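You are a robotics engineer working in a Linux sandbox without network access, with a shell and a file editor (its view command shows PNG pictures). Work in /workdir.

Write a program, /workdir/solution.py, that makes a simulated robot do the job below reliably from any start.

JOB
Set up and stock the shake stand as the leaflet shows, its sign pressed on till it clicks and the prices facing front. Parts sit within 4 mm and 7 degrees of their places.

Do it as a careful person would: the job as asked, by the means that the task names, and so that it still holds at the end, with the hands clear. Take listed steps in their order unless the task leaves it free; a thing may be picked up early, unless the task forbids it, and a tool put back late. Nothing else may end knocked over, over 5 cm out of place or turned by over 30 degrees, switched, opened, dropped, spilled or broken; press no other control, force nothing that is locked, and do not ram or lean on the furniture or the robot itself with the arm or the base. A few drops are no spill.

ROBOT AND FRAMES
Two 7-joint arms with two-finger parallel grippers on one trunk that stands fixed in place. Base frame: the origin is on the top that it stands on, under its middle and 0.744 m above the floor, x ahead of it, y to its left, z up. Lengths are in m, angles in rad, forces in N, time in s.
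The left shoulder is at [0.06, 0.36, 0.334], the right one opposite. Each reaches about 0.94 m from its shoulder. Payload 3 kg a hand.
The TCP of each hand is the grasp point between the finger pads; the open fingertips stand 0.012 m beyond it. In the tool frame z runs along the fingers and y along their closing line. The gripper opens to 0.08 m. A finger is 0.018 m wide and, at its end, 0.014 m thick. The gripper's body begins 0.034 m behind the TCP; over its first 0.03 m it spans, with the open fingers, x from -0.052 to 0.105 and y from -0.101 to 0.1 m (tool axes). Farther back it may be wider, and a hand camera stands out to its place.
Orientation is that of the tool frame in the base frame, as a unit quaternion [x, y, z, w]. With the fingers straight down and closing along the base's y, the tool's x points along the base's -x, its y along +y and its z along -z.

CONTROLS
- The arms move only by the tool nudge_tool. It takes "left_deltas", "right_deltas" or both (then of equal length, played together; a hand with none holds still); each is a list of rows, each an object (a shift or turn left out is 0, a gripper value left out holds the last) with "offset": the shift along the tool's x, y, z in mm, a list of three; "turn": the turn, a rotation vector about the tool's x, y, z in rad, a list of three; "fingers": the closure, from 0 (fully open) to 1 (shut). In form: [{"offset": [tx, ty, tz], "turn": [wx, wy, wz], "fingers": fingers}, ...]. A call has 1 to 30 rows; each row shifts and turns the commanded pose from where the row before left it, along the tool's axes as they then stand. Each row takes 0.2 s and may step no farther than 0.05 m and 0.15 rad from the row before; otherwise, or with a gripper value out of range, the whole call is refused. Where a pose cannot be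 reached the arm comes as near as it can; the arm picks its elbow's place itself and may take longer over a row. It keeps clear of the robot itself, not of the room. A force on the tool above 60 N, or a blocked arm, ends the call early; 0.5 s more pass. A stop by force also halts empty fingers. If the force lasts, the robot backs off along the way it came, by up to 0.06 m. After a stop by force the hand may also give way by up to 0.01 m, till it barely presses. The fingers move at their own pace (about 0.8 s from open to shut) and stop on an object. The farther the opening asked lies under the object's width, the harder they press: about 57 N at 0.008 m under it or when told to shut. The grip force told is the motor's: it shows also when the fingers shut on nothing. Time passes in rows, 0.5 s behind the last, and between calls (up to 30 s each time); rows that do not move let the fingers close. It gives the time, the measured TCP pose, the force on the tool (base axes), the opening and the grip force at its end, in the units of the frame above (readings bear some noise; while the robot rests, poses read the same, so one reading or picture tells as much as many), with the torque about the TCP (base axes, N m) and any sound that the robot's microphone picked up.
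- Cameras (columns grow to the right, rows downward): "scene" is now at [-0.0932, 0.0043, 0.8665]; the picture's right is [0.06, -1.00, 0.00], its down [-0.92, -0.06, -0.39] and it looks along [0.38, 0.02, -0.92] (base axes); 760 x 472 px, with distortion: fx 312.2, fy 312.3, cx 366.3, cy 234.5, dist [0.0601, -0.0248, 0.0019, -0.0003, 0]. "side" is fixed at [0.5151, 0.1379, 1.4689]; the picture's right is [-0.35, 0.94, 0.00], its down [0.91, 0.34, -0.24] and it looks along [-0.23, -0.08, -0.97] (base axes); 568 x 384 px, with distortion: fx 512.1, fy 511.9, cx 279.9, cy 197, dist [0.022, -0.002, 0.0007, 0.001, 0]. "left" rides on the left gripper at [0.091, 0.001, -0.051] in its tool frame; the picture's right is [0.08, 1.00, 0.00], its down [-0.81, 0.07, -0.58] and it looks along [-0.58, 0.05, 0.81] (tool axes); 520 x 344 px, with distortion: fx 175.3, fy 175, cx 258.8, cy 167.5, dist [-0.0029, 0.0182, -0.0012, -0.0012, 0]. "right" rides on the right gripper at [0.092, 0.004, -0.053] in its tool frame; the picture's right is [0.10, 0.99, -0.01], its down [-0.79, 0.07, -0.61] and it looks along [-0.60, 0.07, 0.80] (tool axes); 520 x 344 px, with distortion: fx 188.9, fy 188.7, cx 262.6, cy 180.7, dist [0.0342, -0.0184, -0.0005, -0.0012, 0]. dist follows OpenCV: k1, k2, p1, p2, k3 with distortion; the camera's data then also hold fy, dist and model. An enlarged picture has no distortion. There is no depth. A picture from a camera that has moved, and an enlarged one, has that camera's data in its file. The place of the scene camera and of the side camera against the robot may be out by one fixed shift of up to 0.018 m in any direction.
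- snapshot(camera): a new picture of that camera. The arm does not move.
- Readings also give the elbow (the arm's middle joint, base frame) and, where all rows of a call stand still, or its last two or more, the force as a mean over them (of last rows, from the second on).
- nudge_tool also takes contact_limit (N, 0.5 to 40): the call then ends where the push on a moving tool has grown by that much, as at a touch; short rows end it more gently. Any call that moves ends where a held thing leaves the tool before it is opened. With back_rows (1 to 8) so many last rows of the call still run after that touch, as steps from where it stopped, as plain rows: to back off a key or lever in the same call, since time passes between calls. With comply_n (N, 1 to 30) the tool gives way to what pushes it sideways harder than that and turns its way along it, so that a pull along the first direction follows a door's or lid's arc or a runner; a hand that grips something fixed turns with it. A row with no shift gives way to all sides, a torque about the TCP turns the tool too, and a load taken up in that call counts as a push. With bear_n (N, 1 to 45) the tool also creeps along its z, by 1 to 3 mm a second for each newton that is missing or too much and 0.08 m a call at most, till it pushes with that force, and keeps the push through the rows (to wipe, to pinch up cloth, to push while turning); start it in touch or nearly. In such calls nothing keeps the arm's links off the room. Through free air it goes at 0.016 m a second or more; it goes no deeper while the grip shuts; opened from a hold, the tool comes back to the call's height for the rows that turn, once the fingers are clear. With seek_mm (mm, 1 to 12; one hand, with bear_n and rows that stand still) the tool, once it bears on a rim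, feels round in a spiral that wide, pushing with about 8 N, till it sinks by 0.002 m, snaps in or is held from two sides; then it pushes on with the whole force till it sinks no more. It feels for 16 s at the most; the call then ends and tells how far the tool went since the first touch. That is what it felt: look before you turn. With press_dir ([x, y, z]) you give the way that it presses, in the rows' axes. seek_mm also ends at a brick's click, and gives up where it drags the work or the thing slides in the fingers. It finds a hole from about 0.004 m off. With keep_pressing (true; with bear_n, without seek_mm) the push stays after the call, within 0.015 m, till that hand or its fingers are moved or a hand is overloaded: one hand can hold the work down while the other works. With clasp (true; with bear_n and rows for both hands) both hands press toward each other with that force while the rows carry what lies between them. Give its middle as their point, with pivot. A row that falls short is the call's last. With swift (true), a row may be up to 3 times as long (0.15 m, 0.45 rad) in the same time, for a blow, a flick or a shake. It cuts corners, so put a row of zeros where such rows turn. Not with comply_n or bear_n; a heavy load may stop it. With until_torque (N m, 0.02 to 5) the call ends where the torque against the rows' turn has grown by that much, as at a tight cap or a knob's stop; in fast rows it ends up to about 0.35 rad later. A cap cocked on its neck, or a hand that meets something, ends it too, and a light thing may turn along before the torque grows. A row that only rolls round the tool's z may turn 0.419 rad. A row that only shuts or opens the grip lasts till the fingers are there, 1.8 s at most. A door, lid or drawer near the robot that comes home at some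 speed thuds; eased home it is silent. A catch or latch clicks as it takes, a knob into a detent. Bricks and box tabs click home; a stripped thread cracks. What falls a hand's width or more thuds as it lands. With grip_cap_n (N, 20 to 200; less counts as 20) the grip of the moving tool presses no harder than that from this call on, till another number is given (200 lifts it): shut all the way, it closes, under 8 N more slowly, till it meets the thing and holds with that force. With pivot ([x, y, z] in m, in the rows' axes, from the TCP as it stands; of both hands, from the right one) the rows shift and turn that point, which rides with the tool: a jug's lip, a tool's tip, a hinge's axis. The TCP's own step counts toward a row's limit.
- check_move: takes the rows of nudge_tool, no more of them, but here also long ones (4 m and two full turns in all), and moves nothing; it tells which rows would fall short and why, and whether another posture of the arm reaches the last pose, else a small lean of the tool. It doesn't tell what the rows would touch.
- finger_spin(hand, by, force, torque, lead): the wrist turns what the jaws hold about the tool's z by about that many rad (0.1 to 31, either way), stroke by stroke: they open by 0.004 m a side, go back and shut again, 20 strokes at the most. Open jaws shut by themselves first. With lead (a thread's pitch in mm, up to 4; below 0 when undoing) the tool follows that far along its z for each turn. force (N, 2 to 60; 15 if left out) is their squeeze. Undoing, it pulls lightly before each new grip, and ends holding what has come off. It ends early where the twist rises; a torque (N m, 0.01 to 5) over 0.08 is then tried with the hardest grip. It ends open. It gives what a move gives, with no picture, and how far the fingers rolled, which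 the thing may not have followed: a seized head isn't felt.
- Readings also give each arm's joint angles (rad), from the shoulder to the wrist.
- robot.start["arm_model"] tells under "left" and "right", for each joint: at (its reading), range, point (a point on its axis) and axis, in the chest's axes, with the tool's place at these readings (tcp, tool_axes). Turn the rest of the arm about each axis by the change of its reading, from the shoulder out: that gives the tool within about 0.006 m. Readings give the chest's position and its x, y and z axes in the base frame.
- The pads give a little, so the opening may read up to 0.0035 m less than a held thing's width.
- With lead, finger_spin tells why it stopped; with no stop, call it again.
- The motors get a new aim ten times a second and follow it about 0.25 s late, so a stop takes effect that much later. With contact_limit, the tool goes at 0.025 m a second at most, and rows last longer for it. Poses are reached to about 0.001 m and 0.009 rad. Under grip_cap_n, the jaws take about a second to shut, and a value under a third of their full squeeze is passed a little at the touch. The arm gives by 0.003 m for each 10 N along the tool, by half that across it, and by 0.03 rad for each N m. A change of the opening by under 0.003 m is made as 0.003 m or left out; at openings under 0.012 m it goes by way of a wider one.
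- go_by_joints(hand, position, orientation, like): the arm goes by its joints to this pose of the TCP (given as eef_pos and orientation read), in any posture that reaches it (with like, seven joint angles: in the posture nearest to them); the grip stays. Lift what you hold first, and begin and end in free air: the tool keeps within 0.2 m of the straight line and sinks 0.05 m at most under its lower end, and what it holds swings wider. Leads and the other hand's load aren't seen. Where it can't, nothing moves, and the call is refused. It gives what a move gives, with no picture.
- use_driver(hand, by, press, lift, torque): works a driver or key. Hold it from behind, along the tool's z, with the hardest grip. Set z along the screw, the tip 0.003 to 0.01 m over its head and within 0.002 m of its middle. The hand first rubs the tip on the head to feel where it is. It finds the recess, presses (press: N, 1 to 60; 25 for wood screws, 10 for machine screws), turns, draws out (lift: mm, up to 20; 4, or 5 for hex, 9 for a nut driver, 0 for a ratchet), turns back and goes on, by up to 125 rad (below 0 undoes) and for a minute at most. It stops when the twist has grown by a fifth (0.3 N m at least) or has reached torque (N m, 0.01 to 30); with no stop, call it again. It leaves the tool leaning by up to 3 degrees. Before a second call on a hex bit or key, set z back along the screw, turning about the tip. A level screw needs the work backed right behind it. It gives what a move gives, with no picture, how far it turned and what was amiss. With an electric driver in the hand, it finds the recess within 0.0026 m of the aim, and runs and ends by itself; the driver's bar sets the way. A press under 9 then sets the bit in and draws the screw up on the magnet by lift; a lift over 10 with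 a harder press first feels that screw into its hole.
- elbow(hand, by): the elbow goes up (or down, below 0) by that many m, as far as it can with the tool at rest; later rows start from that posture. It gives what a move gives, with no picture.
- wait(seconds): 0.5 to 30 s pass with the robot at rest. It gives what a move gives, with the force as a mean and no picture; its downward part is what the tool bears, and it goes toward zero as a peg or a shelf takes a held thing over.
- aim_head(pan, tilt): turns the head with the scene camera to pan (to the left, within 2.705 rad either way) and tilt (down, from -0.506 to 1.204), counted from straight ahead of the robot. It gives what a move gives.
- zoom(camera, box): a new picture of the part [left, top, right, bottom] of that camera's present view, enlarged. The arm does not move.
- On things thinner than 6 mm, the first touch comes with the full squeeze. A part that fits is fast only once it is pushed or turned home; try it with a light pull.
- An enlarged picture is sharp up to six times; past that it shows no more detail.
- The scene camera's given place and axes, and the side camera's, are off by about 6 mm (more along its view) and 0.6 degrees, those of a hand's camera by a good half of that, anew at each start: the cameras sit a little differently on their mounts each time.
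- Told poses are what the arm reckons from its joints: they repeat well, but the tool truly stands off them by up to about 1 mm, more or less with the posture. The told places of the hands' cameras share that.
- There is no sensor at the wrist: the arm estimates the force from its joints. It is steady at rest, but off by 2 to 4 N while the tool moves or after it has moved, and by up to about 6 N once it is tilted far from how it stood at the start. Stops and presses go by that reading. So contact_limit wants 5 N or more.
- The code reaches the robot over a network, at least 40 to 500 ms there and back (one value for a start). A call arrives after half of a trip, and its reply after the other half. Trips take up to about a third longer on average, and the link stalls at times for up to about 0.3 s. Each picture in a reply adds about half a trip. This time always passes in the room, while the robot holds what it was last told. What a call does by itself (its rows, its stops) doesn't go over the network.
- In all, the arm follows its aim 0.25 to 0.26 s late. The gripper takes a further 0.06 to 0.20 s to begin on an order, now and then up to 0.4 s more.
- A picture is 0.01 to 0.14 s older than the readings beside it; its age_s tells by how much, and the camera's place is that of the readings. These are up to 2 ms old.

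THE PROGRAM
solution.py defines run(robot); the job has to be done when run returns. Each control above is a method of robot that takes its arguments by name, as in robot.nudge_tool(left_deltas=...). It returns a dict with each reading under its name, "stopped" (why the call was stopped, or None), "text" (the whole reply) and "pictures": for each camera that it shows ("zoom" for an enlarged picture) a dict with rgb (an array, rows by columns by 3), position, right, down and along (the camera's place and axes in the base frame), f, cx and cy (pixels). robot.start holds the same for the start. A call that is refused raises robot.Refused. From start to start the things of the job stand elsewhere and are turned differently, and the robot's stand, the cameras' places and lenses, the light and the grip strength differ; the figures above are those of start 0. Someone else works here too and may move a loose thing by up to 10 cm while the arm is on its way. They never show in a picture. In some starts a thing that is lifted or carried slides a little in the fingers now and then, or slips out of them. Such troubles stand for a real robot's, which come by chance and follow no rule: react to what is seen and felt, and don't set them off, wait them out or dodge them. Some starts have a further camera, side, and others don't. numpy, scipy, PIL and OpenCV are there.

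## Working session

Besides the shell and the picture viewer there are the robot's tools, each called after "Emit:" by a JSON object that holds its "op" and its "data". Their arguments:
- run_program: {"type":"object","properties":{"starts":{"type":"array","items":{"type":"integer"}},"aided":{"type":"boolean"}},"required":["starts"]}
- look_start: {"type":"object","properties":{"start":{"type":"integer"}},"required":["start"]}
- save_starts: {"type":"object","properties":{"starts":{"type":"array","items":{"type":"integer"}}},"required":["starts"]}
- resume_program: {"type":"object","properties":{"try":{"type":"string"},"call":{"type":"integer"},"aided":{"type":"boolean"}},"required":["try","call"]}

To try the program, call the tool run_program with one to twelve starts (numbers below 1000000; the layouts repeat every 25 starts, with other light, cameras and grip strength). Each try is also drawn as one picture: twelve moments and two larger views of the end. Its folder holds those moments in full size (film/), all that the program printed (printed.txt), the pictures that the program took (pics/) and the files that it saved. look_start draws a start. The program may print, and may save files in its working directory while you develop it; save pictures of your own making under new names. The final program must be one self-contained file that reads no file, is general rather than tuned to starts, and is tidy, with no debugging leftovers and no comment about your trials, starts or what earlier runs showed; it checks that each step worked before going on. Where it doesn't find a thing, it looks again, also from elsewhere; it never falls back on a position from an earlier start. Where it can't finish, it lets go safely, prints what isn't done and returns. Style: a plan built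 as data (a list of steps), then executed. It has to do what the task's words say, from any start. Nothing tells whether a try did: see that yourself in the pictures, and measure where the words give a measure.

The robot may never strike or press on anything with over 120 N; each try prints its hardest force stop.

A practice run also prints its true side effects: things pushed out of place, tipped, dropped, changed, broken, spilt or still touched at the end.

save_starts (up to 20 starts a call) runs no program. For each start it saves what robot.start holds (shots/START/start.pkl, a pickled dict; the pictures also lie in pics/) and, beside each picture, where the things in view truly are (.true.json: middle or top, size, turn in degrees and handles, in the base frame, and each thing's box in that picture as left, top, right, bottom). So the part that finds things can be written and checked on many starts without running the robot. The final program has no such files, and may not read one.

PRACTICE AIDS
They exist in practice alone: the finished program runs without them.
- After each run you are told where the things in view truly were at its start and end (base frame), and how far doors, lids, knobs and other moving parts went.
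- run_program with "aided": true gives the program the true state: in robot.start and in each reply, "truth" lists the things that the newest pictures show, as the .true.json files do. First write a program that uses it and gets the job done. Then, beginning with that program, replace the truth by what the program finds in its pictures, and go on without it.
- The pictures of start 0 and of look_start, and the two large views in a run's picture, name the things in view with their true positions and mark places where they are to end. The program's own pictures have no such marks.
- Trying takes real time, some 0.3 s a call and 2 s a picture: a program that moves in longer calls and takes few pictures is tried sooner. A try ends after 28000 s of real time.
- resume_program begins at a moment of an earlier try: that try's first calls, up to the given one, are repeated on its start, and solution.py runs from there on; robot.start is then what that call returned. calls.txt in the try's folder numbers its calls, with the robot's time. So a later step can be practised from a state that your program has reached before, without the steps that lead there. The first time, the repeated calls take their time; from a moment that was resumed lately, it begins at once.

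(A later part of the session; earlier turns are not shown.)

```bash
cd /workdir && wc -l src/*.py dev/hooks.py && cat src/10_geometry.py src/20_arm.py src/30_solids.py
```

```text
    92 src/10_geometry.py
   126 src/20_arm.py
   130 src/30_solids.py
   125 src/40_views.py
   140 src/45_things.py
   140 src/47_fit.py
   100 src/48_find.py
    99 src/50_rig.py
   181 src/60_motion.py
   179 src/65_scene.py
   228 src/67_survey.py
   166 src/70_grasps.py
   143 src/80_handling.py
   171 src/90_plan.py
    78 dev/hooks.py
  2098 total
import itertools
from contextlib import suppress
from copy import copy, deepcopy
from dataclasses import dataclass, field, replace
from functools import cached_property

import cv2
import numpy as np
from scipy import ndimage
from scipy.optimize import linear_sum_assignment
from scipy.spatial.transform import Rotation

MM = 0.001
UP = np.array([0.0, 0.0, 1.0])
HANDS = ("left", "right")


class Trouble(Exception):
    """A step did not work out; the message says why."""


class Missing(Trouble):
    """A thing is not where it was last seen."""


class NoWay(Trouble):
    """An arm cannot get to where it is wanted."""


# ---------------------------------------------------------------------------
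# Poses (4 x 4 matrices)
# ---------------------------------------------------------------------------

def shift(x=0.0, y=0.0, z=0.0):
    pose = np.eye(4)
    pose[:3, 3] = x, y, z
    return pose


def turn(x=0.0, y=0.0, z=0.0):
    pose = np.eye(4)
    pose[:3, :3] = cv2.Rodrigues(np.array([x, y, z], float))[0]
    return pose


def inverse(pose):
    out = np.eye(4)
    out[:3, :3] = pose[:3, :3].T
    out[:3, 3] = -pose[:3, :3].T @ pose[:3, 3]
    return out


def apply(pose, points):
    return np.asarray(points, float) @ pose[:3, :3].T + pose[:3, 3]


def carried_points(poses, points):
    """The points as each of many poses carries them."""
    return points @ np.swapaxes(poses[:, :3, :3], 1, 2) + poses[:, None, :3, 3]


def rotation_vector(pose):
    return Rotation.from_matrix(pose[:3, :3]).as_rotvec()


def small_motion(values):
    """The pose of a shift (first three values) and a rotation vector."""
    return shift(*values[:3]) @ turn(*values[3:6])


def yaw_of(pose):
    return float(np.arctan2(pose[1, 0], pose[0, 0]))


def gap_between(a, b):
    """Distance and angle from pose a to pose b."""
    step = inverse(a) @ b
    return np.linalg.norm(step[:3, 3]), np.linalg.norm(rotation_vector(step))


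def blend(a, b, share):
    pose = a @ turn(*(rotation_vector(inverse(a) @ b) * share))
    pose[:3, 3] = a[:3, 3] + (b[:3, 3] - a[:3, 3]) * share
    return pose


def unit(vector):
    vector = np.asarray(vector, float)
    return vector / np.maximum(np.linalg.norm(vector, axis=-1, keepdims=True), 1e-12)


FINGERS_DOWN = turn(y=np.pi)


# ---------------------------------------------------------------------------
# Arm kinematics
# ---------------------------------------------------------------------------

LINK_A = (0, 0, 0, 0.0825, -0.0825, 0, 0.088)
LINK_D = (0, 0, 0.316, 0, 0.384, 0, 0)
LINK_TWIST = np.pi / 2 * np.array([0, -1, 1, 1, -1, 1, 1])
JOINT_SIGN = np.array([1, 1, 1, -1, 1, -1, 1])
JOINT_ZERO = np.array([0, 0, 0, 0, 0, np.pi, np.pi / 4])
JOINT_SLACK = 0.04
LAST_LINK_TO_TOOL = shift(z=0.207) @ turn(z=0.75 * np.pi)

# Balls that cover the links: link number, middle in the link's frame, radius (mm).
LINK_BALLS = np.array([
    (1, 0, -72, 0, 57), (1, 0, -30, 0, 60), (1, 0, -25, -70, 60),
    (2, 0, 0, 30, 60), (2, 0, 0, 72, 57), (2, 0, -70, 30, 60), (2, 0, -120, 0, 60),
    (2, 0, -170, 0, 60), (3, 0, 0, -100, 60), (3, 20, 20, -55, 55), (3, 82, 60, 0, 55),
    (3, 82, 20, 0, 55), (4, 0, 0, 20, 55), (4, 0, 0, 60, 55), (4, -60, 50, 20, 55),
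    (4, -82, 95, 0, 58), (5, 0, 0, -255, 57), (5, 0, 0, -220, 57), (5, 0, 45, -180, 48),
    (5, 0, 75, -140, 33), (5, 0, 85, -105, 32), (5, 0, 88, -70, 34), (5, 0, 85, -40, 42),
    (5, 0, 80, 0, 52), (5, 0, 45, 0, 50), (6, 0, 0, 5, 50), (6, 45, 10, 0, 48),
    (6, 88, 35, 0, 50), (6, 88, -10, 0, 47), (7, 0, 0, 62, 47), (7, 38, 38, 80, 25),
    (7, 52, 52, 84, 20)], float)


class Arm:
    """Kinematics of one arm. Joint angles are counted as the robot reads them."""

    def __init__(self, hand, start):
        model = start["arm_model"][hand]
        self.hand = hand
        self.low, self.high = np.array(model["range"]).T
        self.shoulder = np.add(start["chest position"], model["point"][0])
        self.mirror = np.diag([1.0, np.sign(model["axis"][0][2]), 1.0, 1.0])
        self.root = shift(*self.shoulder) @ self.mirror
        self.tip = LAST_LINK_TO_TOOL @ self.mirror

    def frames(self, joints):
        """Frames of the seven links and of the tool: (postures, 8, 4, 4)."""
        angles = np.atleast_2d(joints) * JOINT_SIGN + JOINT_ZERO
        cos, sin = np.cos(angles), np.sin(angles)
        cos_t, sin_t = np.cos(LINK_TWIST), np.sin(LINK_TWIST)
        steps = np.zeros(angles.shape + (4, 4))
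        steps[..., 0, 0], steps[..., 0, 1], steps[..., 0, 3] = cos, -sin, LINK_A
        steps[..., 1, 0], steps[..., 1, 1] = sin * cos_t, cos * cos_t
        steps[..., 2, 0], steps[..., 2, 1] = sin * sin_t, cos * sin_t
        steps[..., 1, 2], steps[..., 1, 3] = -sin_t, -sin_t * LINK_D
        steps[..., 2, 2], steps[..., 2, 3] = cos_t, cos_t * LINK_D
        steps[..., 3, 3] = 1
        frames = np.empty((len(angles), 8, 4, 4))
        frame = self.root
        for link in range(7):
            frame = frames[:, link] = frame @ steps[:, link]
        frames[:, 7] = frame @ self.tip
        return frames

    def tool(self, joints):
        return self.frames(joints)[0, 7]

    @staticmethod
    def balls(frames):
        """Middles of LINK_BALLS for each posture."""
        own = frames[:, LINK_BALLS[:, 0].astype(int) - 1]
        return np.einsum("nbij,bj->nbi", own[..., :3, :3], LINK_BALLS[:, 1:4] * MM) + own[..., :3, 3]

    def slack(self, joints):
        """How far the tightest joint is from the end of its range."""
        return np.minimum(joints - self.low, self.high - joints).min(axis=-1)

    def postures(self, pose, count=96):
        """Postures that reach the pose, solved in closed form for many last-joint angles."""
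        last = np.linalg.inv(self.root) @ pose @ np.linalg.inv(self.tip)
        q7 = np.tile(np.linspace(self.low[6], self.high[6], count) + JOINT_ZERO[6], 2)
        branch = np.repeat([1.0, -1.0], count)
        x6 = np.outer(np.cos(q7), last[:3, 0]) - np.outer(np.sin(q7), last[:3, 1])
        y6 = np.broadcast_to(-last[:3, 2], x6.shape)
        wrist = last[:3, 3] - LINK_A[6] * x6
        a, upper, fore = LINK_A[3], LINK_D[2], LINK_D[4]
        long_a, long_b = np.hypot(a, upper), np.hypot(a, fore)
        with np.errstate(invalid="ignore"):
            inner = np.arccos((long_a ** 2 + long_b ** 2 - (wrist ** 2).sum(1)) / (2 * long_a * long_b))
            bend = np.pi + np.arctan2(a, upper) + np.arctan2(a, fore) - inner
            along = fore + upper * np.cos(bend) + a * np.sin(bend)
            on_x, on_y = (wrist * x6).sum(1), (wrist * y6).sum(1)
            q6 = np.arctan2(on_x, on_y) + branch * np.arccos(along / np.hypot(on_x, on_y))
        q6 = (q6 + 1) % (2 * np.pi) - 1
        z5 = np.sin(q6)[:, None] * x6 + np.cos(q6)[:, None] * y6
        x5 = np.cos(q6)[:, None] * x6 - np.sin(q6)[:, None] * y6
        across = a * np.cos(bend) - upper * np.sin(bend) - a
        x4 = (wrist - along[:, None] * z5) / across[:, None]
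        q5 = np.arctan2((np.cross(x4, x5) * z5).sum(1), (x4 * x5).sum(1))
        z3 = np.cos(bend)[:, None] * z5 - np.sin(bend)[:, None] * x4
        x3 = np.sin(bend)[:, None] * z5 + np.cos(bend)[:, None] * x4
        y3 = np.cross(z3, x3)
        found = []
        for side in (1, -1):
            q1 = np.arctan2(side * z3[:, 1], side * z3[:, 0])
            q2 = side * np.arccos(np.clip(z3[:, 2], -1, 1))
            q3 = np.arctan2(side * y3[:, 2], -side * x3[:, 2])
            found.append(np.stack([q1, q2, q3, -bend, q5, q6, q7], axis=1))
        joints = (np.concatenate(found) - JOINT_ZERO) * JOINT_SIGN
        joints = joints[np.isfinite(joints).all(axis=1)]
        return joints[self.slack(joints) > JOINT_SLACK]

    def follow(self, joints, pose):
        """The postures at a nearby pose that the least joint motion leads to, and which got there."""
        joints = np.array(np.atleast_2d(joints), float)
        free = np.ones(joints.shape, bool)
        for _ in range(10):
            frames = self.frames(joints)
            tool = frames[:, 7]
            twist = 0.5 * np.cross(tool[:, :3, :3], pose[:3, :3], axis=-2).sum(axis=-1)
            error = np.concatenate([pose[:3, 3] - tool[:, :3, 3], twist], axis=1)
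            if np.abs(error).max() < 2e-4:
                break
            axes = frames[:, :7, :3, 2] * JOINT_SIGN[:, None] * self.mirror[1, 1]
            arms = tool[:, None, :3, 3] - frames[:, :7, :3, 3]
            columns = np.concatenate([np.cross(axes, arms), axes], axis=2) * free[..., None]
            gram = columns.transpose(0, 2, 1) @ columns + 1e-5 * np.eye(6)
            step = (columns @ np.linalg.solve(gram, error[..., None]))[..., 0]
            joints += step / np.maximum(1, np.abs(step).max(axis=1, keepdims=True) / 0.25)
            within = np.clip(joints, self.low + JOINT_SLACK, self.high - JOINT_SLACK)
            joints, free = within, free & (within == joints)
        return joints, np.abs(error).max(axis=1) < 1e-3


# ---------------------------------------------------------------------------
# Solids, and the shapes of the robot's body and hands
# ---------------------------------------------------------------------------

@dataclass
class Solid:
    """A box, or a cylinder about its z axis, given by its middle and half sizes."""
    pose: np.ndarray
    half: np.ndarray
    round: bool = False

    def placed(self, pose, scale=1.0):
        own = self.pose.copy()
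        own[:3, 3] *= scale
        return Solid(pose @ own, self.half * scale, self.round)

    def grown(self, margin):
        return Solid(self.pose, self.half + margin, self.round)

    def points(self, spacing=0.025):
        """Points spread over the solid."""
        xs, ys, zs = (np.linspace(-h, h, int(2 * h / spacing) + 2) for h in self.half)
        if self.round:
            ring = np.linspace(0, 2 * np.pi, 10, endpoint=False)
            grid = [(self.half[0] * np.cos(a), self.half[0] * np.sin(a), z) for a in ring for z in zs]
        else:
            grid = list(itertools.product(xs, ys, zs))
        return apply(self.pose, grid)


def box(xs, ys, zs):
    """A box from its spans in mm."""
    spans = np.array([xs, ys, zs], float) * MM
    return Solid(shift(*spans.mean(axis=1)), np.ptp(spans, axis=1) / 2)


def drum(radius, zs, x=0, y=0):
    """An upright cylinder from its measures in mm."""
    solid = box((x - radius, x + radius), (y - radius, y + radius), zs)
    solid.round = True
    return solid


class Obstacles:
    """Many solids, stacked for fast queries."""

    def __init__(self, solids):
        self.axes = np.array([s.pose[:3, :3] for s in solids], np.float32).reshape(-1, 3, 3)
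        self.offsets = np.array([s.pose[:3, 3] @ s.pose[:3, :3] for s in solids], np.float32).reshape(-1, 3)
        self.half = np.array([s.half for s in solids], np.float32).reshape(-1, 3)
        self.round = np.array([s.round for s in solids], bool)

    def local(self, points):
        flat = np.asarray(points, np.float32).reshape(-1, 3)
        return [flat @ self.axes[:, :, k].T - self.offsets[:, k] for k in range(3)]

    def distance(self, points):
        """Signed distance from each point to the nearest solid."""
        x, y, z = self.local(points)
        x[:, self.round] = np.hypot(x[:, self.round], y[:, self.round])
        y[:, self.round] = 0
        x, y, z = (np.abs(v) - self.half[:, k] for k, v in enumerate((x, y, z)))
        outside = np.sqrt(sum(np.maximum(v, 0) ** 2 for v in (x, y, z)))
        inside = np.minimum(np.maximum(np.maximum(x, y), z), 0)
        return (outside + inside).min(axis=1, initial=9.0).reshape(np.shape(points)[:-1])

    def hide(self, eye, points, depth=0.0):
        """Which points the solids, taken smaller by depth all round, hide from the eye."""
        ends, origin = self.local(points), self.local(eye)
        ways = [end - o for end, o in zip(ends, origin)]
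        half = self.half - depth
        enter, leave = np.zeros_like(ways[0]), np.ones_like(ways[0])
        for k in range(3):
            way = np.where(np.abs(ways[k]) < 1e-9, 1e-9, ways[k])
            a, b = (-half[:, k] - origin[k]) / way, (half[:, k] - origin[k]) / way
            enter, leave = np.maximum(enter, np.minimum(a, b)), np.minimum(leave, np.maximum(a, b))
        square = np.maximum(ways[0] ** 2 + ways[1] ** 2, 1e-12)
        nearest = -(origin[0] * ways[0] + origin[1] * ways[1]) / square
        spread = nearest ** 2 - (origin[0] ** 2 + origin[1] ** 2 - half[:, 0] ** 2) / square
        spread = np.sqrt(np.maximum(spread, 0))
        enter = np.where(self.round, np.maximum(enter, nearest - spread), enter)
        leave = np.where(self.round, np.minimum(leave, nearest + spread), leave)
        return (leave > enter).any(axis=1)


def ball_grid(xs, ys, zs, radius):
    return [(x, y, z, radius) for x in xs for y in ys for z in zs]


# Balls (x, y, z, radius) in the tool frame: the gripper's body, the block on it and its camera.
HAND_BALLS = MM * np.array(
    ball_grid([0], np.linspace(-83, 83, 9), [-53, -71, -90], 20)
    + ball_grid([-14, 14], np.linspace(-96, 96, 13), [-39], 5)
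    + ball_grid([-48], [-12, 0, 12], [-49, -63, -77], 5) + ball_grid([-34], [-9, 9], [-52], 7)
    + [(92, 0, -66, 22), (66, 0, -78, 10), (45, 0, -86, 12)], float)

FINGER_SWEEP = MM * np.array(ball_grid([0], np.linspace(-45, 45, 7), [0], 12)
                             + ball_grid([0], np.linspace(-55, 55, 7), [-22], 12), float)

HAND_SOLIDS = [box((-20, 20), (-102, 102), (-106, -34)), box((-52, -28), (-16, 16), (-81, -45))]
CAMERA_SOLIDS = [box((74, 110), (-18, 18), (-84, -48)), box((20, 80), (-7, 7), (-98, -66))]


def finger_balls(opening):
    finger = np.array(ball_grid([-7, 0, 7], [2, 12], [10, 3, -4], 2)
                      + ball_grid([-5, 5], [17], [-14], 5) + ball_grid([-4, 4], [19], [-27], 7), float) * MM
    finger[:, 1] += opening / 2
    return np.concatenate([finger, finger * [1, -1, 1, 1]])


def finger_solids(opening):
    gap = opening / 2 / MM
    return [box(xs, (side * (gap + near), side * (gap + far)), zs) for side in (-1, 1)
            for xs, near, far, zs in (((-9, 9), 0, 15, (-6, 12)), ((-10, 10), 8, 21, (-14, -6)),
                                      ((-11, 11), 12, 27, (-34, -14)))]


def feet_solids(arms):
    foot = (drum(75, (0, 45)), drum(60, (0, 260)),
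            box((-155, -10), (-95, 95), (0, 45)), box((-140, 0), (-65, 65), (0, 140)))
    return [solid.placed(shift(*arm.shoulder[:2])) for arm in arms for solid in foot]


def trunk_solids(arms):
    """The head's pole and the feet of the arms."""
    lean = shift(z=0.1) @ turn(y=-0.23)
    return [drum(60, (0, 60)), box((-130, 62), (-25, 25), (50, 112)), drum(25, (0, 850)).placed(lean),
            *feet_solids(arms)]
```

```bash
cd /workdir && cat src/40_views.py src/45_things.py
```

```text
# ---------------------------------------------------------------------------
# Pictures, and edges in them
# ---------------------------------------------------------------------------

class View:
    """A picture with its camera. The mount is the camera's true pose against the told one."""

    def __init__(self, camera, picture, mount, covers=()):
        self.camera, self.rgb, self.covers = camera, picture["rgb"], list(covers)
        self.told = shift(*picture["position"])
        axes = np.array([picture["right"], picture["down"], picture["along"]]).T
        self.told[:3, :3] = Rotation.from_matrix(axes).as_matrix()
        self.pose = self.told @ mount
        self.focal = np.array([picture["f"], picture.get("fy", picture["f"])])
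        self.centre = np.array([picture["cx"], picture["cy"]])
        self.lens = np.array(picture.get("dist", np.zeros(5)), float)
        self.size = np.array(self.rgb.shape[1::-1])
        self.image = self.rgb.astype(np.float32)

    @cached_property
    def grain(self):
        """The contrast that the picture shows where there is no edge."""
        slopes = ndimage.gaussian_filter(self.image, (2.5, 0.8, 0), order=(0, 1, 0))
        return 0.1 + np.percentile(np.sqrt((slopes ** 2).mean(axis=2)), 40)

    @property
    def eye(self):
        return self.pose[:3, 3]

    def pixels(self, local):
        """Pixels of points given in the camera's frame."""
        x, y = (local[..., k] / np.maximum(local[..., 2], 1e-3) for k in (0, 1))
        k1, k2, p1, p2, _ = self.lens
        square = np.minimum(x * x + y * y, ((self.size / 1.8 / self.focal) ** 2).sum())
        radial = 1 + k1 * square + k2 * square ** 2
        bent = (x * radial + 2 * p1 * x * y + p2 * (square + 2 * x * x),
                y * radial + 2 * p2 * x * y + p1 * (square + 2 * y * y))
        return np.stack(bent, axis=-1) * self.focal + self.centre

    def project(self, points):
        return self.pixels(apply(inverse(self.pose), points))

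    def rays(self, pixels):
        matrix = np.array([[self.focal[0], 0, self.centre[0]], [0, self.focal[1], self.centre[1]], [0, 0, 1]])
        flat = cv2.undistortPoints(np.array(pixels, float).reshape(-1, 1, 2), matrix, self.lens)[:, 0]
        return np.c_[flat, np.ones(len(flat))] @ self.pose[:3, :3].T

    def frames(self, points, border=2):
        """Which points fall within the picture."""
        local = apply(inverse(self.pose), points)
        pixels = self.pixels(local)
        return (local[..., 2] > 0.01) & ((pixels >= border) & (pixels <= self.size - 1 - border)).all(axis=-1)

    def shows(self, points, solids=(), depth=0.0):
        """Which points are within the picture and hidden neither by the robot nor by the solids."""
        return self.frames(points) & ~Obstacles([*self.covers, *solids]).hide(self.eye, points, depth)

    def sample(self, pixels, image=None):
        """Colours at an array of pixels with two or more axes before the last."""
        grid = pixels.reshape(len(pixels), -1, 2).astype(np.float32)
        colours = cv2.remap(self.image if image is None else image, grid, None, cv2.INTER_LINEAR,
                            borderMode=cv2.BORDER_REPLICATE)
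        return colours.reshape(pixels.shape[:-1] + colours.shape[2:])

    def colours(self, points):
        return self.sample(self.project(points))


PIECE = 7.0


def outline(*corners, closed=False, piece=PIECE):
    """Cuts a polyline (mm) into short pieces, each given by its two ends (m)."""
    corners = np.array(corners + corners[:1] if closed else corners, float)
    pieces = []
    for a, b in zip(corners, corners[1:]):
        stops = np.linspace(a, b, max(1, round(np.linalg.norm(b - a) / piece)) + 1)
        pieces += zip(stops, stops[1:])
    return np.array(pieces) * MM


def rectangle(xs, ys, z, piece=PIECE):
    corners = (xs[0], ys[0], z), (xs[1], ys[0], z), (xs[1], ys[1], z), (xs[0], ys[1], z)
    return outline(*corners, closed=True, piece=piece)


class EdgeScan:
    """The contrast in a view across pieces of edge, in steps up to a reach (m) to both sides."""

    def __init__(self, view, pieces, reach):
        ends = view.project(pieces)
        along = ends[:, 1] - ends[:, 0]
        across = unit(along[:, ::-1] * [1, -1])
        pixel = apply(inverse(view.pose), pieces.mean(axis=1))[:, 2] / view.focal[0]
        self.step = np.maximum(pixel, 0.2 * MM)
        stride = (self.step / pixel)[:, None]
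        self.middles, self.normals = view.project(pieces.mean(axis=1)), across / stride
        self.span = int(np.ceil(reach / self.step.min())) + 3
        steps = np.arange(-self.span, self.span + 1)
        grid = (self.middles[:, None, None] + steps[:, None, None] * (across * stride)[:, None, None]
                + np.linspace(-0.42, 0.42, 9)[:, None] * along[:, None, None])
        profile = view.sample(grid).mean(axis=2)
        self.slopes = ndimage.gaussian_filter1d(profile, 0.8, axis=1, order=1, mode="nearest")
        self.contrast = np.sqrt((self.slopes ** 2).mean(axis=2))
        self.contrast[~((grid[:, :, 4] >= 1) & (grid[:, :, 4] <= view.size - 2)).all(axis=2)] = 0
        before, here, after = self.contrast[:, :-2], self.contrast[:, 1:-1], self.contrast[:, 2:]
        peak = (here > before) & (here >= after) & (here > 2.5 * view.grain) & (before > 0) & (after > 0)
        self.offsets = steps[1:-1] + 0.5 * peak * (before - after) / np.minimum(before - 2 * here + after, -1e-6)
        self.strength = peak * here ** 2 / (here ** 2 + (5 * view.grain) ** 2)

    def nearest(self, offsets, width):
        """For each piece, the likeliest edge near its offset (steps), and that edge's weight."""
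        away = np.abs(self.offsets - offsets[:, None]) / np.maximum(width / self.step, 0.5)[:, None]
        best = np.arange(len(away)), (self.strength * np.exp(-0.5 * away ** 2)).argmax(axis=1)
        return self.offsets[best], self.strength[best] * (away[best] < 2.5)

    def score(self, offsets, width):
        """How well the pieces lie on edges when they are displaced by offsets (tries, pieces)."""
        blur = max(width / np.median(self.step), 0.8)
        steps = np.arange(-int(3 * blur), int(3 * blur) + 1)
        ridge = ndimage.grey_dilation(self.strength, structure=-0.25 * (steps[None] / blur) ** 2)
        columns = np.clip(np.rint(offsets).astype(int) + self.span - 1, 0, ridge.shape[1] - 1)
        return ridge[np.arange(len(ridge)), columns].sum(axis=-1)


# ---------------------------------------------------------------------------
# The things of the job, in mm at their nominal size. Each has its origin in
# the middle of its underside, its width along x and its front toward -y.
# ---------------------------------------------------------------------------

FLOOR = 14.4
LANES = (-60.0, 0.0, 60.0)
ROWS = {"back": 30.6, "front": -23.4}
PANEL_SLOT = 71.55
TICKET_SLOT = -71.3
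TRAY_MIDDLE = 3.6
CLIP_DEPTH = 12.0
RACK_FLOOR = 6.0
HALF_TURN = turn(z=np.pi)

# The leaflet's sheet (x to the right, y up the page), its drawing from above, and the caps in that.
SHEET = shift(0, -0.0975, 0.006) @ turn(x=np.radians(60))
DRAWING = ((60, 142), (11, 79.5))
DRAWN_LANES = (75.5, 100.7, 126)
DRAWN_ROWS = {"back": 56.5, "front": 35}


@dataclass
class Shape:
    solids: list
    edges: np.ndarray
    height: float
    turns: int = 1
    flanks: tuple = ()

    def symmetries(self):
        return [turn(z=2 * np.pi * k / self.turns) for k in range(self.turns)]

    def edges_seen_from(self, eye):
        """The edges, with the outlines of round flanks as an eye in the shape's frame sees them."""
        edges = [self.edges]
        for (radius, low, high), side in itertools.product(self.flanks, (-1, 1)):
            angle = np.arctan2(eye[1], eye[0]) + side * np.arccos(min(1.0, radius * MM / np.hypot(*eye[:2])))
            foot = radius * np.cos(angle), radius * np.sin(angle)
            edges.append(outline((*foot, low), (*foot, high)))
        return np.concatenate(edges)


def plate_edges(x, y, low, high, corner=0.0):
    """The edges of an upright plate of half width x and half thickness y, with rounded top corners."""
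    arc = [(x - corner * (1 - np.cos(a)), high - corner * (1 - np.sin(a)))
           for a in np.linspace(0, np.pi / 2, 5 if corner else 1)]
    rim = [(x, low), *arc, *[(-u, v) for u, v in arc[::-1]], (-x, low)]
    edges = [outline(*[(u, side, v) for u, v in rim], closed=True) for side in (-y, y)]
    edges += [outline((u, -0.8 * y, v), (u, 0.8 * y, v), piece=y / 2) for u, v in rim if v == low or not corner]
    return np.concatenate(edges)


def ring(radius, z):
    angles = np.linspace(0, 2 * np.pi, 28, endpoint=False)
    return outline(*[(radius * np.cos(a), radius * np.sin(a), z) for a in angles], closed=True)


def base_edges():
    edges = [outline((-93.9, -50.5, 48), (-93.9, 78.6, 48), (93.9, 78.6, 48), (93.9, -50.5, 48)),
             outline((-88.7, -50.5, 48), (-88.7, 57.7, 48), (88.7, 57.7, 48), (88.7, -50.5, 48)),
             outline((-93.9, -61.3, 26), (-93.9, -80.3, 26), (93.9, -80.3, 26), (93.9, -61.3, 26)),
             rectangle((-93.9, 93.9), (-61.3, -50.5), 40), rectangle((-88.7, 88.7), (-50.5, 57.7), FLOOR)]
    edges += [outline((x, 78.6, FLOOR), (x, 78.6, 48)) for x in (-93.9, 93.9)]
    edges += [rectangle((x - 25.1, x + 25.1), (-75.3, -67.3), 26) for x in LANES]
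    return np.concatenate(edges)


def rack_edges():
    edges = [rectangle((-150, 150), (-72, 72), z) for z in (0, 18)]
    return np.concatenate(edges + [outline((x, y, 0), (x, y, 18)) for x in (-150, 150) for y in (-72, 72)])


SHAPES = {
    "base": Shape([box((-100, 100), (-83, 83), (0, FLOOR)), box((-93.9, 93.9), (57.7, 78.6), (0, 48)),
                   box((-93.9, 93.9), (-61.3, -50.5), (0, 40)), box((-93.9, 93.9), (-80.3, -60), (0, 26)),
                   box((-93.9, -88.7), (-50.5, 70), (0, 48)), box((88.7, 93.9), (-50.5, 70), (0, 48))],
                  base_edges(), 48),
    "rack": Shape([box((-150, 150), (-72, 72), (0, 18))], rack_edges(), 18, 2),
    "panel": Shape([box((-88, 88), (-1.5, 1.5), (0, 150))], plate_edges(88, 1.5, 0, 150), 150, 2),
    "sign": Shape([box((-92, 92), (-5, 5), (0, 15)), box((-92, 92), (-2, 2), (0, 58))],
                  np.concatenate([plate_edges(92, 2, 15, 58), plate_edges(92, 5, 0, 15)]), 58, 2),
    "divider": Shape([box((-60, 60), (-1.5, 1.5), (0, 58))], plate_edges(60, 1.5, 0, 58, 13), 58, 2),
    "ticket": Shape([box((-23, 23), (-2, 2), (0, 42))], plate_edges(23, 2, 0, 42), 42),
    "bottle": Shape([drum(25, (0, 90)), drum(21, (0, 100)), drum(17, (0, 124))], ring(17, 124), 124, 12,
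                    flanks=((25, 8, 80), (17, 109, 123))),
    "leaflet": Shape([box((-210, 210), (0, 297), (-150, -0.5)).placed(SHEET)],
                     apply(SHEET, np.concatenate([rectangle((-210, 210), (0, 297), 0, 20), rectangle(*DRAWING, 0)])),
                     265),
}


@dataclass
class Spot:
    """A place on a support or on the table. The way out (mm) has its first corner just over the place's mouth."""
    offset: np.ndarray
    support: object = None
    way_out: tuple = ((0, 0, 15),)

    @property
    def pose(self):
        return self.support.pose @ self.offset if self.support else self.offset

    @property
    def ideal(self):
        """The pose that the spot has when its support stands just right."""
        return self.support.spot.ideal @ self.offset if self.support and self.support.spot else self.pose

    @property
    def corners(self):
        return apply(turn(z=yaw_of(self.support.pose) if self.support else 0), self.way_out) * MM


@dataclass(eq=False)
class Thing:
    kind: str
    pose: np.ndarray
    spot: Spot = None
    origin: Spot = None
    flavour: int = None

    @property
    def shape(self):
        return SHAPES[self.kind]

    def solids(self, scale, pose=None):
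        return [solid.placed(self.pose if pose is None else pose, scale) for solid in self.shape.solids]


def assembly(things, scale):
    """One shape for things that move together, in the frame of the first."""
    solids, edges = [], []
    for thing in things:
        own = inverse(things[0].pose) @ thing.pose
        own[:3, 3] /= scale
        solids += [solid.placed(own) for solid in thing.shape.solids]
        edges.append(apply(own, thing.shape.edges))
    return Shape(solids, np.concatenate(edges), things[0].shape.height, flanks=things[0].shape.flanks)
```

```bash
cd /workdir && cat src/47_fit.py src/48_find.py
```

```text
# ---------------------------------------------------------------------------
# Fitting shapes to the edges in pictures
# ---------------------------------------------------------------------------

def spread(x=0.0, y=0.0, z=0.0, lean=0.0, roll=0.0, yaw=0.0, size=0.0):
    """How unsure a thing's pose is along its own axes (mm, degrees), and its size (a share)."""
    return np.array([x * MM, y * MM, z * MM, *np.radians([lean, roll, yaw]), size])


def moved(pose, scale, change):
    """The matrix that takes a shape's points into the room after a change of its pose and size."""
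    return pose @ small_motion(change) @ np.diag([scale * (1 + change[6])] * 3 + [1])


class Match:
    """The pieces of a shape's edges that a view shows, paired with edges in the picture."""

    def __init__(self, view, shape, placing, solids, reach):
        self.view = view
        scale = np.linalg.norm(placing[:3, 0])
        pieces = shape.edges_seen_from(apply(np.linalg.inv(placing), view.eye))
        own = [solid.placed(placing @ np.diag([1 / scale] * 3 + [1]), scale) for solid in shape.solids]
        ends = apply(placing, pieces)
        lengths = np.linalg.norm(np.diff(view.project(ends), axis=1)[:, 0], axis=1)
        shown = view.shows(ends.mean(axis=1), own + list(solids), 0.0003) & (lengths > 0.6)
        self.points = pieces[shown].mean(axis=1)
        self.scan = EdgeScan(view, ends[shown], reach) if shown.sum() >= 6 else None
        self.found = self.weights = None

    def offsets(self, placing, camera=None):
        """How far the pieces lie across their scanned places, in steps, for another placing."""
        camera = self.view.pose if camera is None else camera
        pixels = self.view.pixels(apply(inverse(camera) @ placing, self.points))
        return ((pixels - self.scan.middles) * self.scan.normals).sum(axis=1)

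    def slopes(self, pose, scale, spreads, change):
        """By how many steps each piece moves when the pose changes by each of its spreads."""
        now = self.offsets(moved(pose, scale, change))
        return np.array([self.offsets(moved(pose, scale, change + 0.1 * step)) - now for step in np.diag(spreads)]) / 0.1

    def pair(self, placing, width):
        self.found, self.weights = self.scan.nearest(self.offsets(placing), width)

    def misses(self, placing, camera=None):
        """The weighted distances of the pieces from their paired edges."""
        blur = np.maximum(0.3 * MM / self.scan.step, 0.5)
        return (self.offsets(placing, camera) - self.found) * self.weights / blur


def solve(misses, spreads, start=None):
    """The values, each within about its spread of zero, that make the misses least; outliers count little."""
    free = np.flatnonzero(spreads)
    values = np.zeros(len(spreads)) if start is None else start.copy()
    for _ in range(3):
        now = misses(values)
        slopes = np.array([(misses(values + step) - now) / 1e-3 for step in 1e-3 * np.diag(spreads)[free]]).T
        step = np.zeros(len(free))
        for softness in (9.0, 3.0, 1.0, 1.0):
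            weighted = slopes.T / (1 + (now + slopes @ step) ** 2 / softness)
            step = -np.linalg.solve(weighted @ slopes + np.eye(len(free)),
                                    weighted @ now + values[free] / spreads[free])
        values[free] += step * spreads[free]
    return values


def search(matches, pose, scale, spreads):
    """The change of pose, within about three spreads, that lays most of the shape on edges."""
    slopes = [match.slopes(pose, scale, spreads, np.zeros(7)) for match in matches]
    travel = np.concatenate([s * match.scan.step for match, s in zip(matches, slopes)], axis=1)
    sways, ways = np.linalg.eigh(travel @ travel.T / travel.shape[1])
    sways = np.sqrt(np.maximum(sways, 1e-14))
    chance = np.random.default_rng(0)
    tries = np.zeros((1, 7))
    for sway in np.geomspace(1.4 * sways.max(), min(0.15 * MM, sways.max()), 7):
        kept, tries = tries, np.repeat(tries, 2400 // len(tries), axis=0)
        widths = np.minimum(sway / sways, 1.4) * chance.choice([0.3, 1.0], size=(len(tries), 7))
        tries = np.concatenate([kept, tries + (chance.normal(size=tries.shape) * widths) @ ways.T * (spreads > 0)])
        scores = sum(m.scan.score(tries @ s, max(0.3 * sway, 0.3 * MM)) for m, s in zip(matches, slopes))
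        tries = tries[np.argsort(0.2 * (tries ** 2).sum(axis=1) - scores)[:30]]
    return tries[0] * spreads


@dataclass
class Fit:
    """A fitted pose and size, with the share of the shape's shown edges that the pictures bear out.

    Firmness is that share among the edges that tell the place along the least certain axis.
    """
    pose: np.ndarray
    scale: float
    share: float = 0.0
    firmness: float = 0.0
    matches: tuple = ()


def fit(views, shape, pose, scale, spreads, solids=()):
    """Fits a shape to the views, starting from a pose that is unsure by the spreads."""
    def matched(change, reach):
        matches = [Match(view, shape, moved(pose, scale, change), solids, reach) for view in views]
        return [match for match in matches if match.scan]

    extent = np.abs(shape.edges).max()
    matches = matched(np.zeros(7), 0.002 + 3 * np.linalg.norm([*spreads[:3], *(0.7 * extent * spreads[3:])]))
    if not matches:
        return Fit(pose, scale)
    change = search(matches, pose, scale, spreads)
    matches = matched(change, 0.005)
    if not matches:
        return Fit(pose, scale)
    for width in (0.9 * MM, 0.5 * MM, 0.35 * MM):
        for match in matches:
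            match.pair(moved(pose, scale, change), width)
        change = solve(lambda c: np.concatenate([m.misses(moved(pose, scale, c)) for m in matches]),
                       spreads, change)
    borne_out = np.concatenate([match.weights for match in matches]) > 0.3
    telling = np.abs(np.concatenate([match.slopes(pose, scale, spreads, change) for match in matches], axis=1))[:3]
    firmness = min(row @ borne_out / row.sum() for row in telling if row.any())
    return Fit(pose @ small_motion(change), scale * (1 + change[6]), borne_out.mean(), firmness, matches)


def calibrate(matches, pose, scale, mounts):
    """From matches of the base seen from many sides: its pose, its size and the cameras' mounts."""
    cameras = sorted({match.view.camera for match in matches})

    def mount(values, camera):
        return mounts[camera] @ small_motion(values[7 + 6 * cameras.index(camera):])

    def misses(values):
        sags = values[7 + 6 * len(cameras):].reshape(-1, 3)
        return np.concatenate([m.misses(moved(pose, scale, values),
                                        shift(*sag) @ m.view.told @ mount(values, m.view.camera))
                               for m, sag in zip(matches, sags)])

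    spreads = np.concatenate([spread(20, 20, 15, 0, 0, 5, 0.08), *[spread(3, 3, 3, 0.4, 0.4, 0.4)[:6]] * len(cameras),
                              [0.15 * MM] * 3 * len(matches)])
    values = solve(misses, spreads, solve(lambda v: misses(v) / 8, spreads))
    return (pose @ small_motion(values), scale * (1 + values[6]),
            {**mounts, **{camera: mount(values, camera) for camera in cameras}})


# ---------------------------------------------------------------------------
# Finding things anywhere on the table by their tones
# ---------------------------------------------------------------------------

TONES = ("dark", "pale", "warm", "green")
WORK_AREA = np.array([(0.0, 0.72), (-0.85, 0.8)])


def grid(xs, ys, zs):
    return np.stack(np.meshgrid(xs, ys, zs, indexing="ij"), axis=-1).reshape(-1, 3)


def log_colour(view, points, solids=()):
    """The logarithm of the middle colour of those points that the view shows, or None."""
    points = points[view.shows(points, solids, 1.5 * MM)]
    return np.log(np.median(view.colours(points[:, None])[:, 0], axis=0) + 8) if len(points) else None


def bare_table(view):
    return log_colour(view, grid(np.linspace(0.1, 0.5, 21), np.linspace(-0.45, 0.45, 45), [0.0]))


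def tones(view, solids=()):
    """How dark, pale, warm and green each pixel is against the table; zero where the solids or the robot show."""
    red, green, blue = np.moveaxis(np.log(cv2.GaussianBlur(view.image, (0, 0), 0.8) + 8) - bare_table(view), 2, 0)
    layers = np.dstack([np.clip(-(red + green + blue) / 2.1, 0, 1), np.clip(blue / 0.25, -1, 1),
                        np.clip((red - np.minimum(green, blue)) / 0.35, -0.2, 1),
                        np.clip((green - np.maximum(red, blue)) / 0.15, 0, 1)])
    columns, rows = view.size // 4
    rays = view.rays(grid(np.arange(rows), np.arange(columns), [0])[:, 1::-1] * 4 + 1.5)
    rays /= np.maximum(-rays[:, 2:], 0.05)
    hidden = (Obstacles(view.covers).hide(view.eye, view.eye + rays * (view.eye[2] - 0.12))
              | Obstacles(solids).hide(view.eye, view.eye + rays * view.eye[2]))
    return np.float32(layers * cv2.resize(np.float32(~hidden).reshape(rows, columns), view.size.tolist())[..., None])


def marks(*groups):
    """Points and their weights for each tone, from groups of (tone, weight in all, pieces of outline)."""
    return np.array([(*piece.mean(axis=0), *(weight / len(pieces) * (tone == name) for name in TONES))
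                     for tone, weight, pieces in groups for piece in pieces])


def frame(x, y, z, piece=35):
    return rectangle((-x, x), (-y, y), z, piece)


MARKS = {
    "base": marks(("dark", 0.8, frame(90, 75, 28)), ("dark", 0.2, frame(45, 35, 20)),
                  ("dark", -1, frame(122, 108, 20))),
    "rack": marks(("warm", 0.8, frame(138, 62, 14)), ("warm", -0.8, frame(166, 90, 10)),
                  ("green", 0.3, frame(80, 2, 45))),
    "bottle": marks(("warm", 0.7, ring(9, 120)[::4]), ("warm", 0.3, outline((0, 0, 20), (0, 0, 55))),
                    ("warm", -0.7, ring(28, 124)[::2]), ("warm", -0.3, ring(45, 35)[::3])),
    "leaflet": marks(("pale", 0.4, apply(SHEET, rectangle((-198, 198), (8, 262), 0, 55))),
                     ("dark", -0.6, apply(SHEET, rectangle((-198, 198), (8, 262), 0, 55))),
                     ("pale", -0.3, apply(SHEET, rectangle((-225, 225), (-15, 312), 0, 55))),
                     ("dark", 0.4, apply(SHEET, rectangle((70, 132), (20, 70), 0, 25))),
                     ("dark", 0.1, apply(SHEET, rectangle((-120, -90), (25, 55), 0, 30))),
                     ("dark", 0.2, apply(SHEET, rectangle((-180, -130), (200, 225), 0, 25)))),
}


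def placings(values, height):
    """Matrices that stand a shape on the table, from rows of x, y, yaw and size."""
    x, y, yaw, size = values.T
    matrices = np.tile(np.eye(4), (len(values), 1, 1))
    matrices[:, :3, :3] = Rotation.from_rotvec(np.outer(yaw, UP)).as_matrix() * size[:, None, None]
    matrices[:, 0, 3], matrices[:, 1, 3], matrices[:, 2, 3] = x, y, height
    return matrices


def hunt(views, kind, height, scale, solids=(), count=1, area=WORK_AREA):
    """The likeliest places of upright things of a kind, clear of the solids: (likeness, pose, size), best first."""
    points, weights = MARKS[kind][:, :3], MARKS[kind][:, 3:]
    layers = [np.pad(tones(view, solids)[1:-1, 1:-1], ((1, 1), (1, 1), (0, 0))) for view in views]

    def likeness(values):
        placed = placings(values, height)
        return sum((view.sample(view.pixels(carried_points(inverse(view.pose) @ placed, points)), layer)
                    * weights).sum(axis=(1, 2)) for view, layer in zip(views, layers)) / len(views)

    reach = np.abs(points[:, :2]).max(axis=0).min()
    step, turning = reach / 5, SHAPES[kind].turns <= 2
    values = grid(*(np.arange(*span, step) for span in area), np.arange(0, 2 * np.pi, 0.3) if turning else [0])
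    values = np.c_[values, np.full(len(values), scale)]
    scores = np.concatenate([likeness(part) for part in np.array_split(values, len(values) // 2000 + 1)])
    chance, found = np.random.default_rng(0), []
    for _ in range(count):
        best = values[np.argsort(-scores)[:40]]
        for share in np.geomspace(1, 0.1, 5):
            tries = np.repeat(best, 20, axis=0)
            tries += chance.normal(size=tries.shape) * share * [step, step, 0.2 * turning, 0.03]
            tries[:, 3] = np.clip(tries[:, 3], 0.91 * scale, 1.09 * scale)
            best = tries[np.argsort(-likeness(tries))[:40]]
        x, y, yaw, size = best[0]
        found.append((likeness(best[:1])[0], shift(x, y, height) @ turn(z=yaw), size))
        scores[np.hypot(values[:, 0] - x, values[:, 1] - y) < 1.1 * reach] = -np.inf
    return sorted(found, key=lambda place: -place[0])
```

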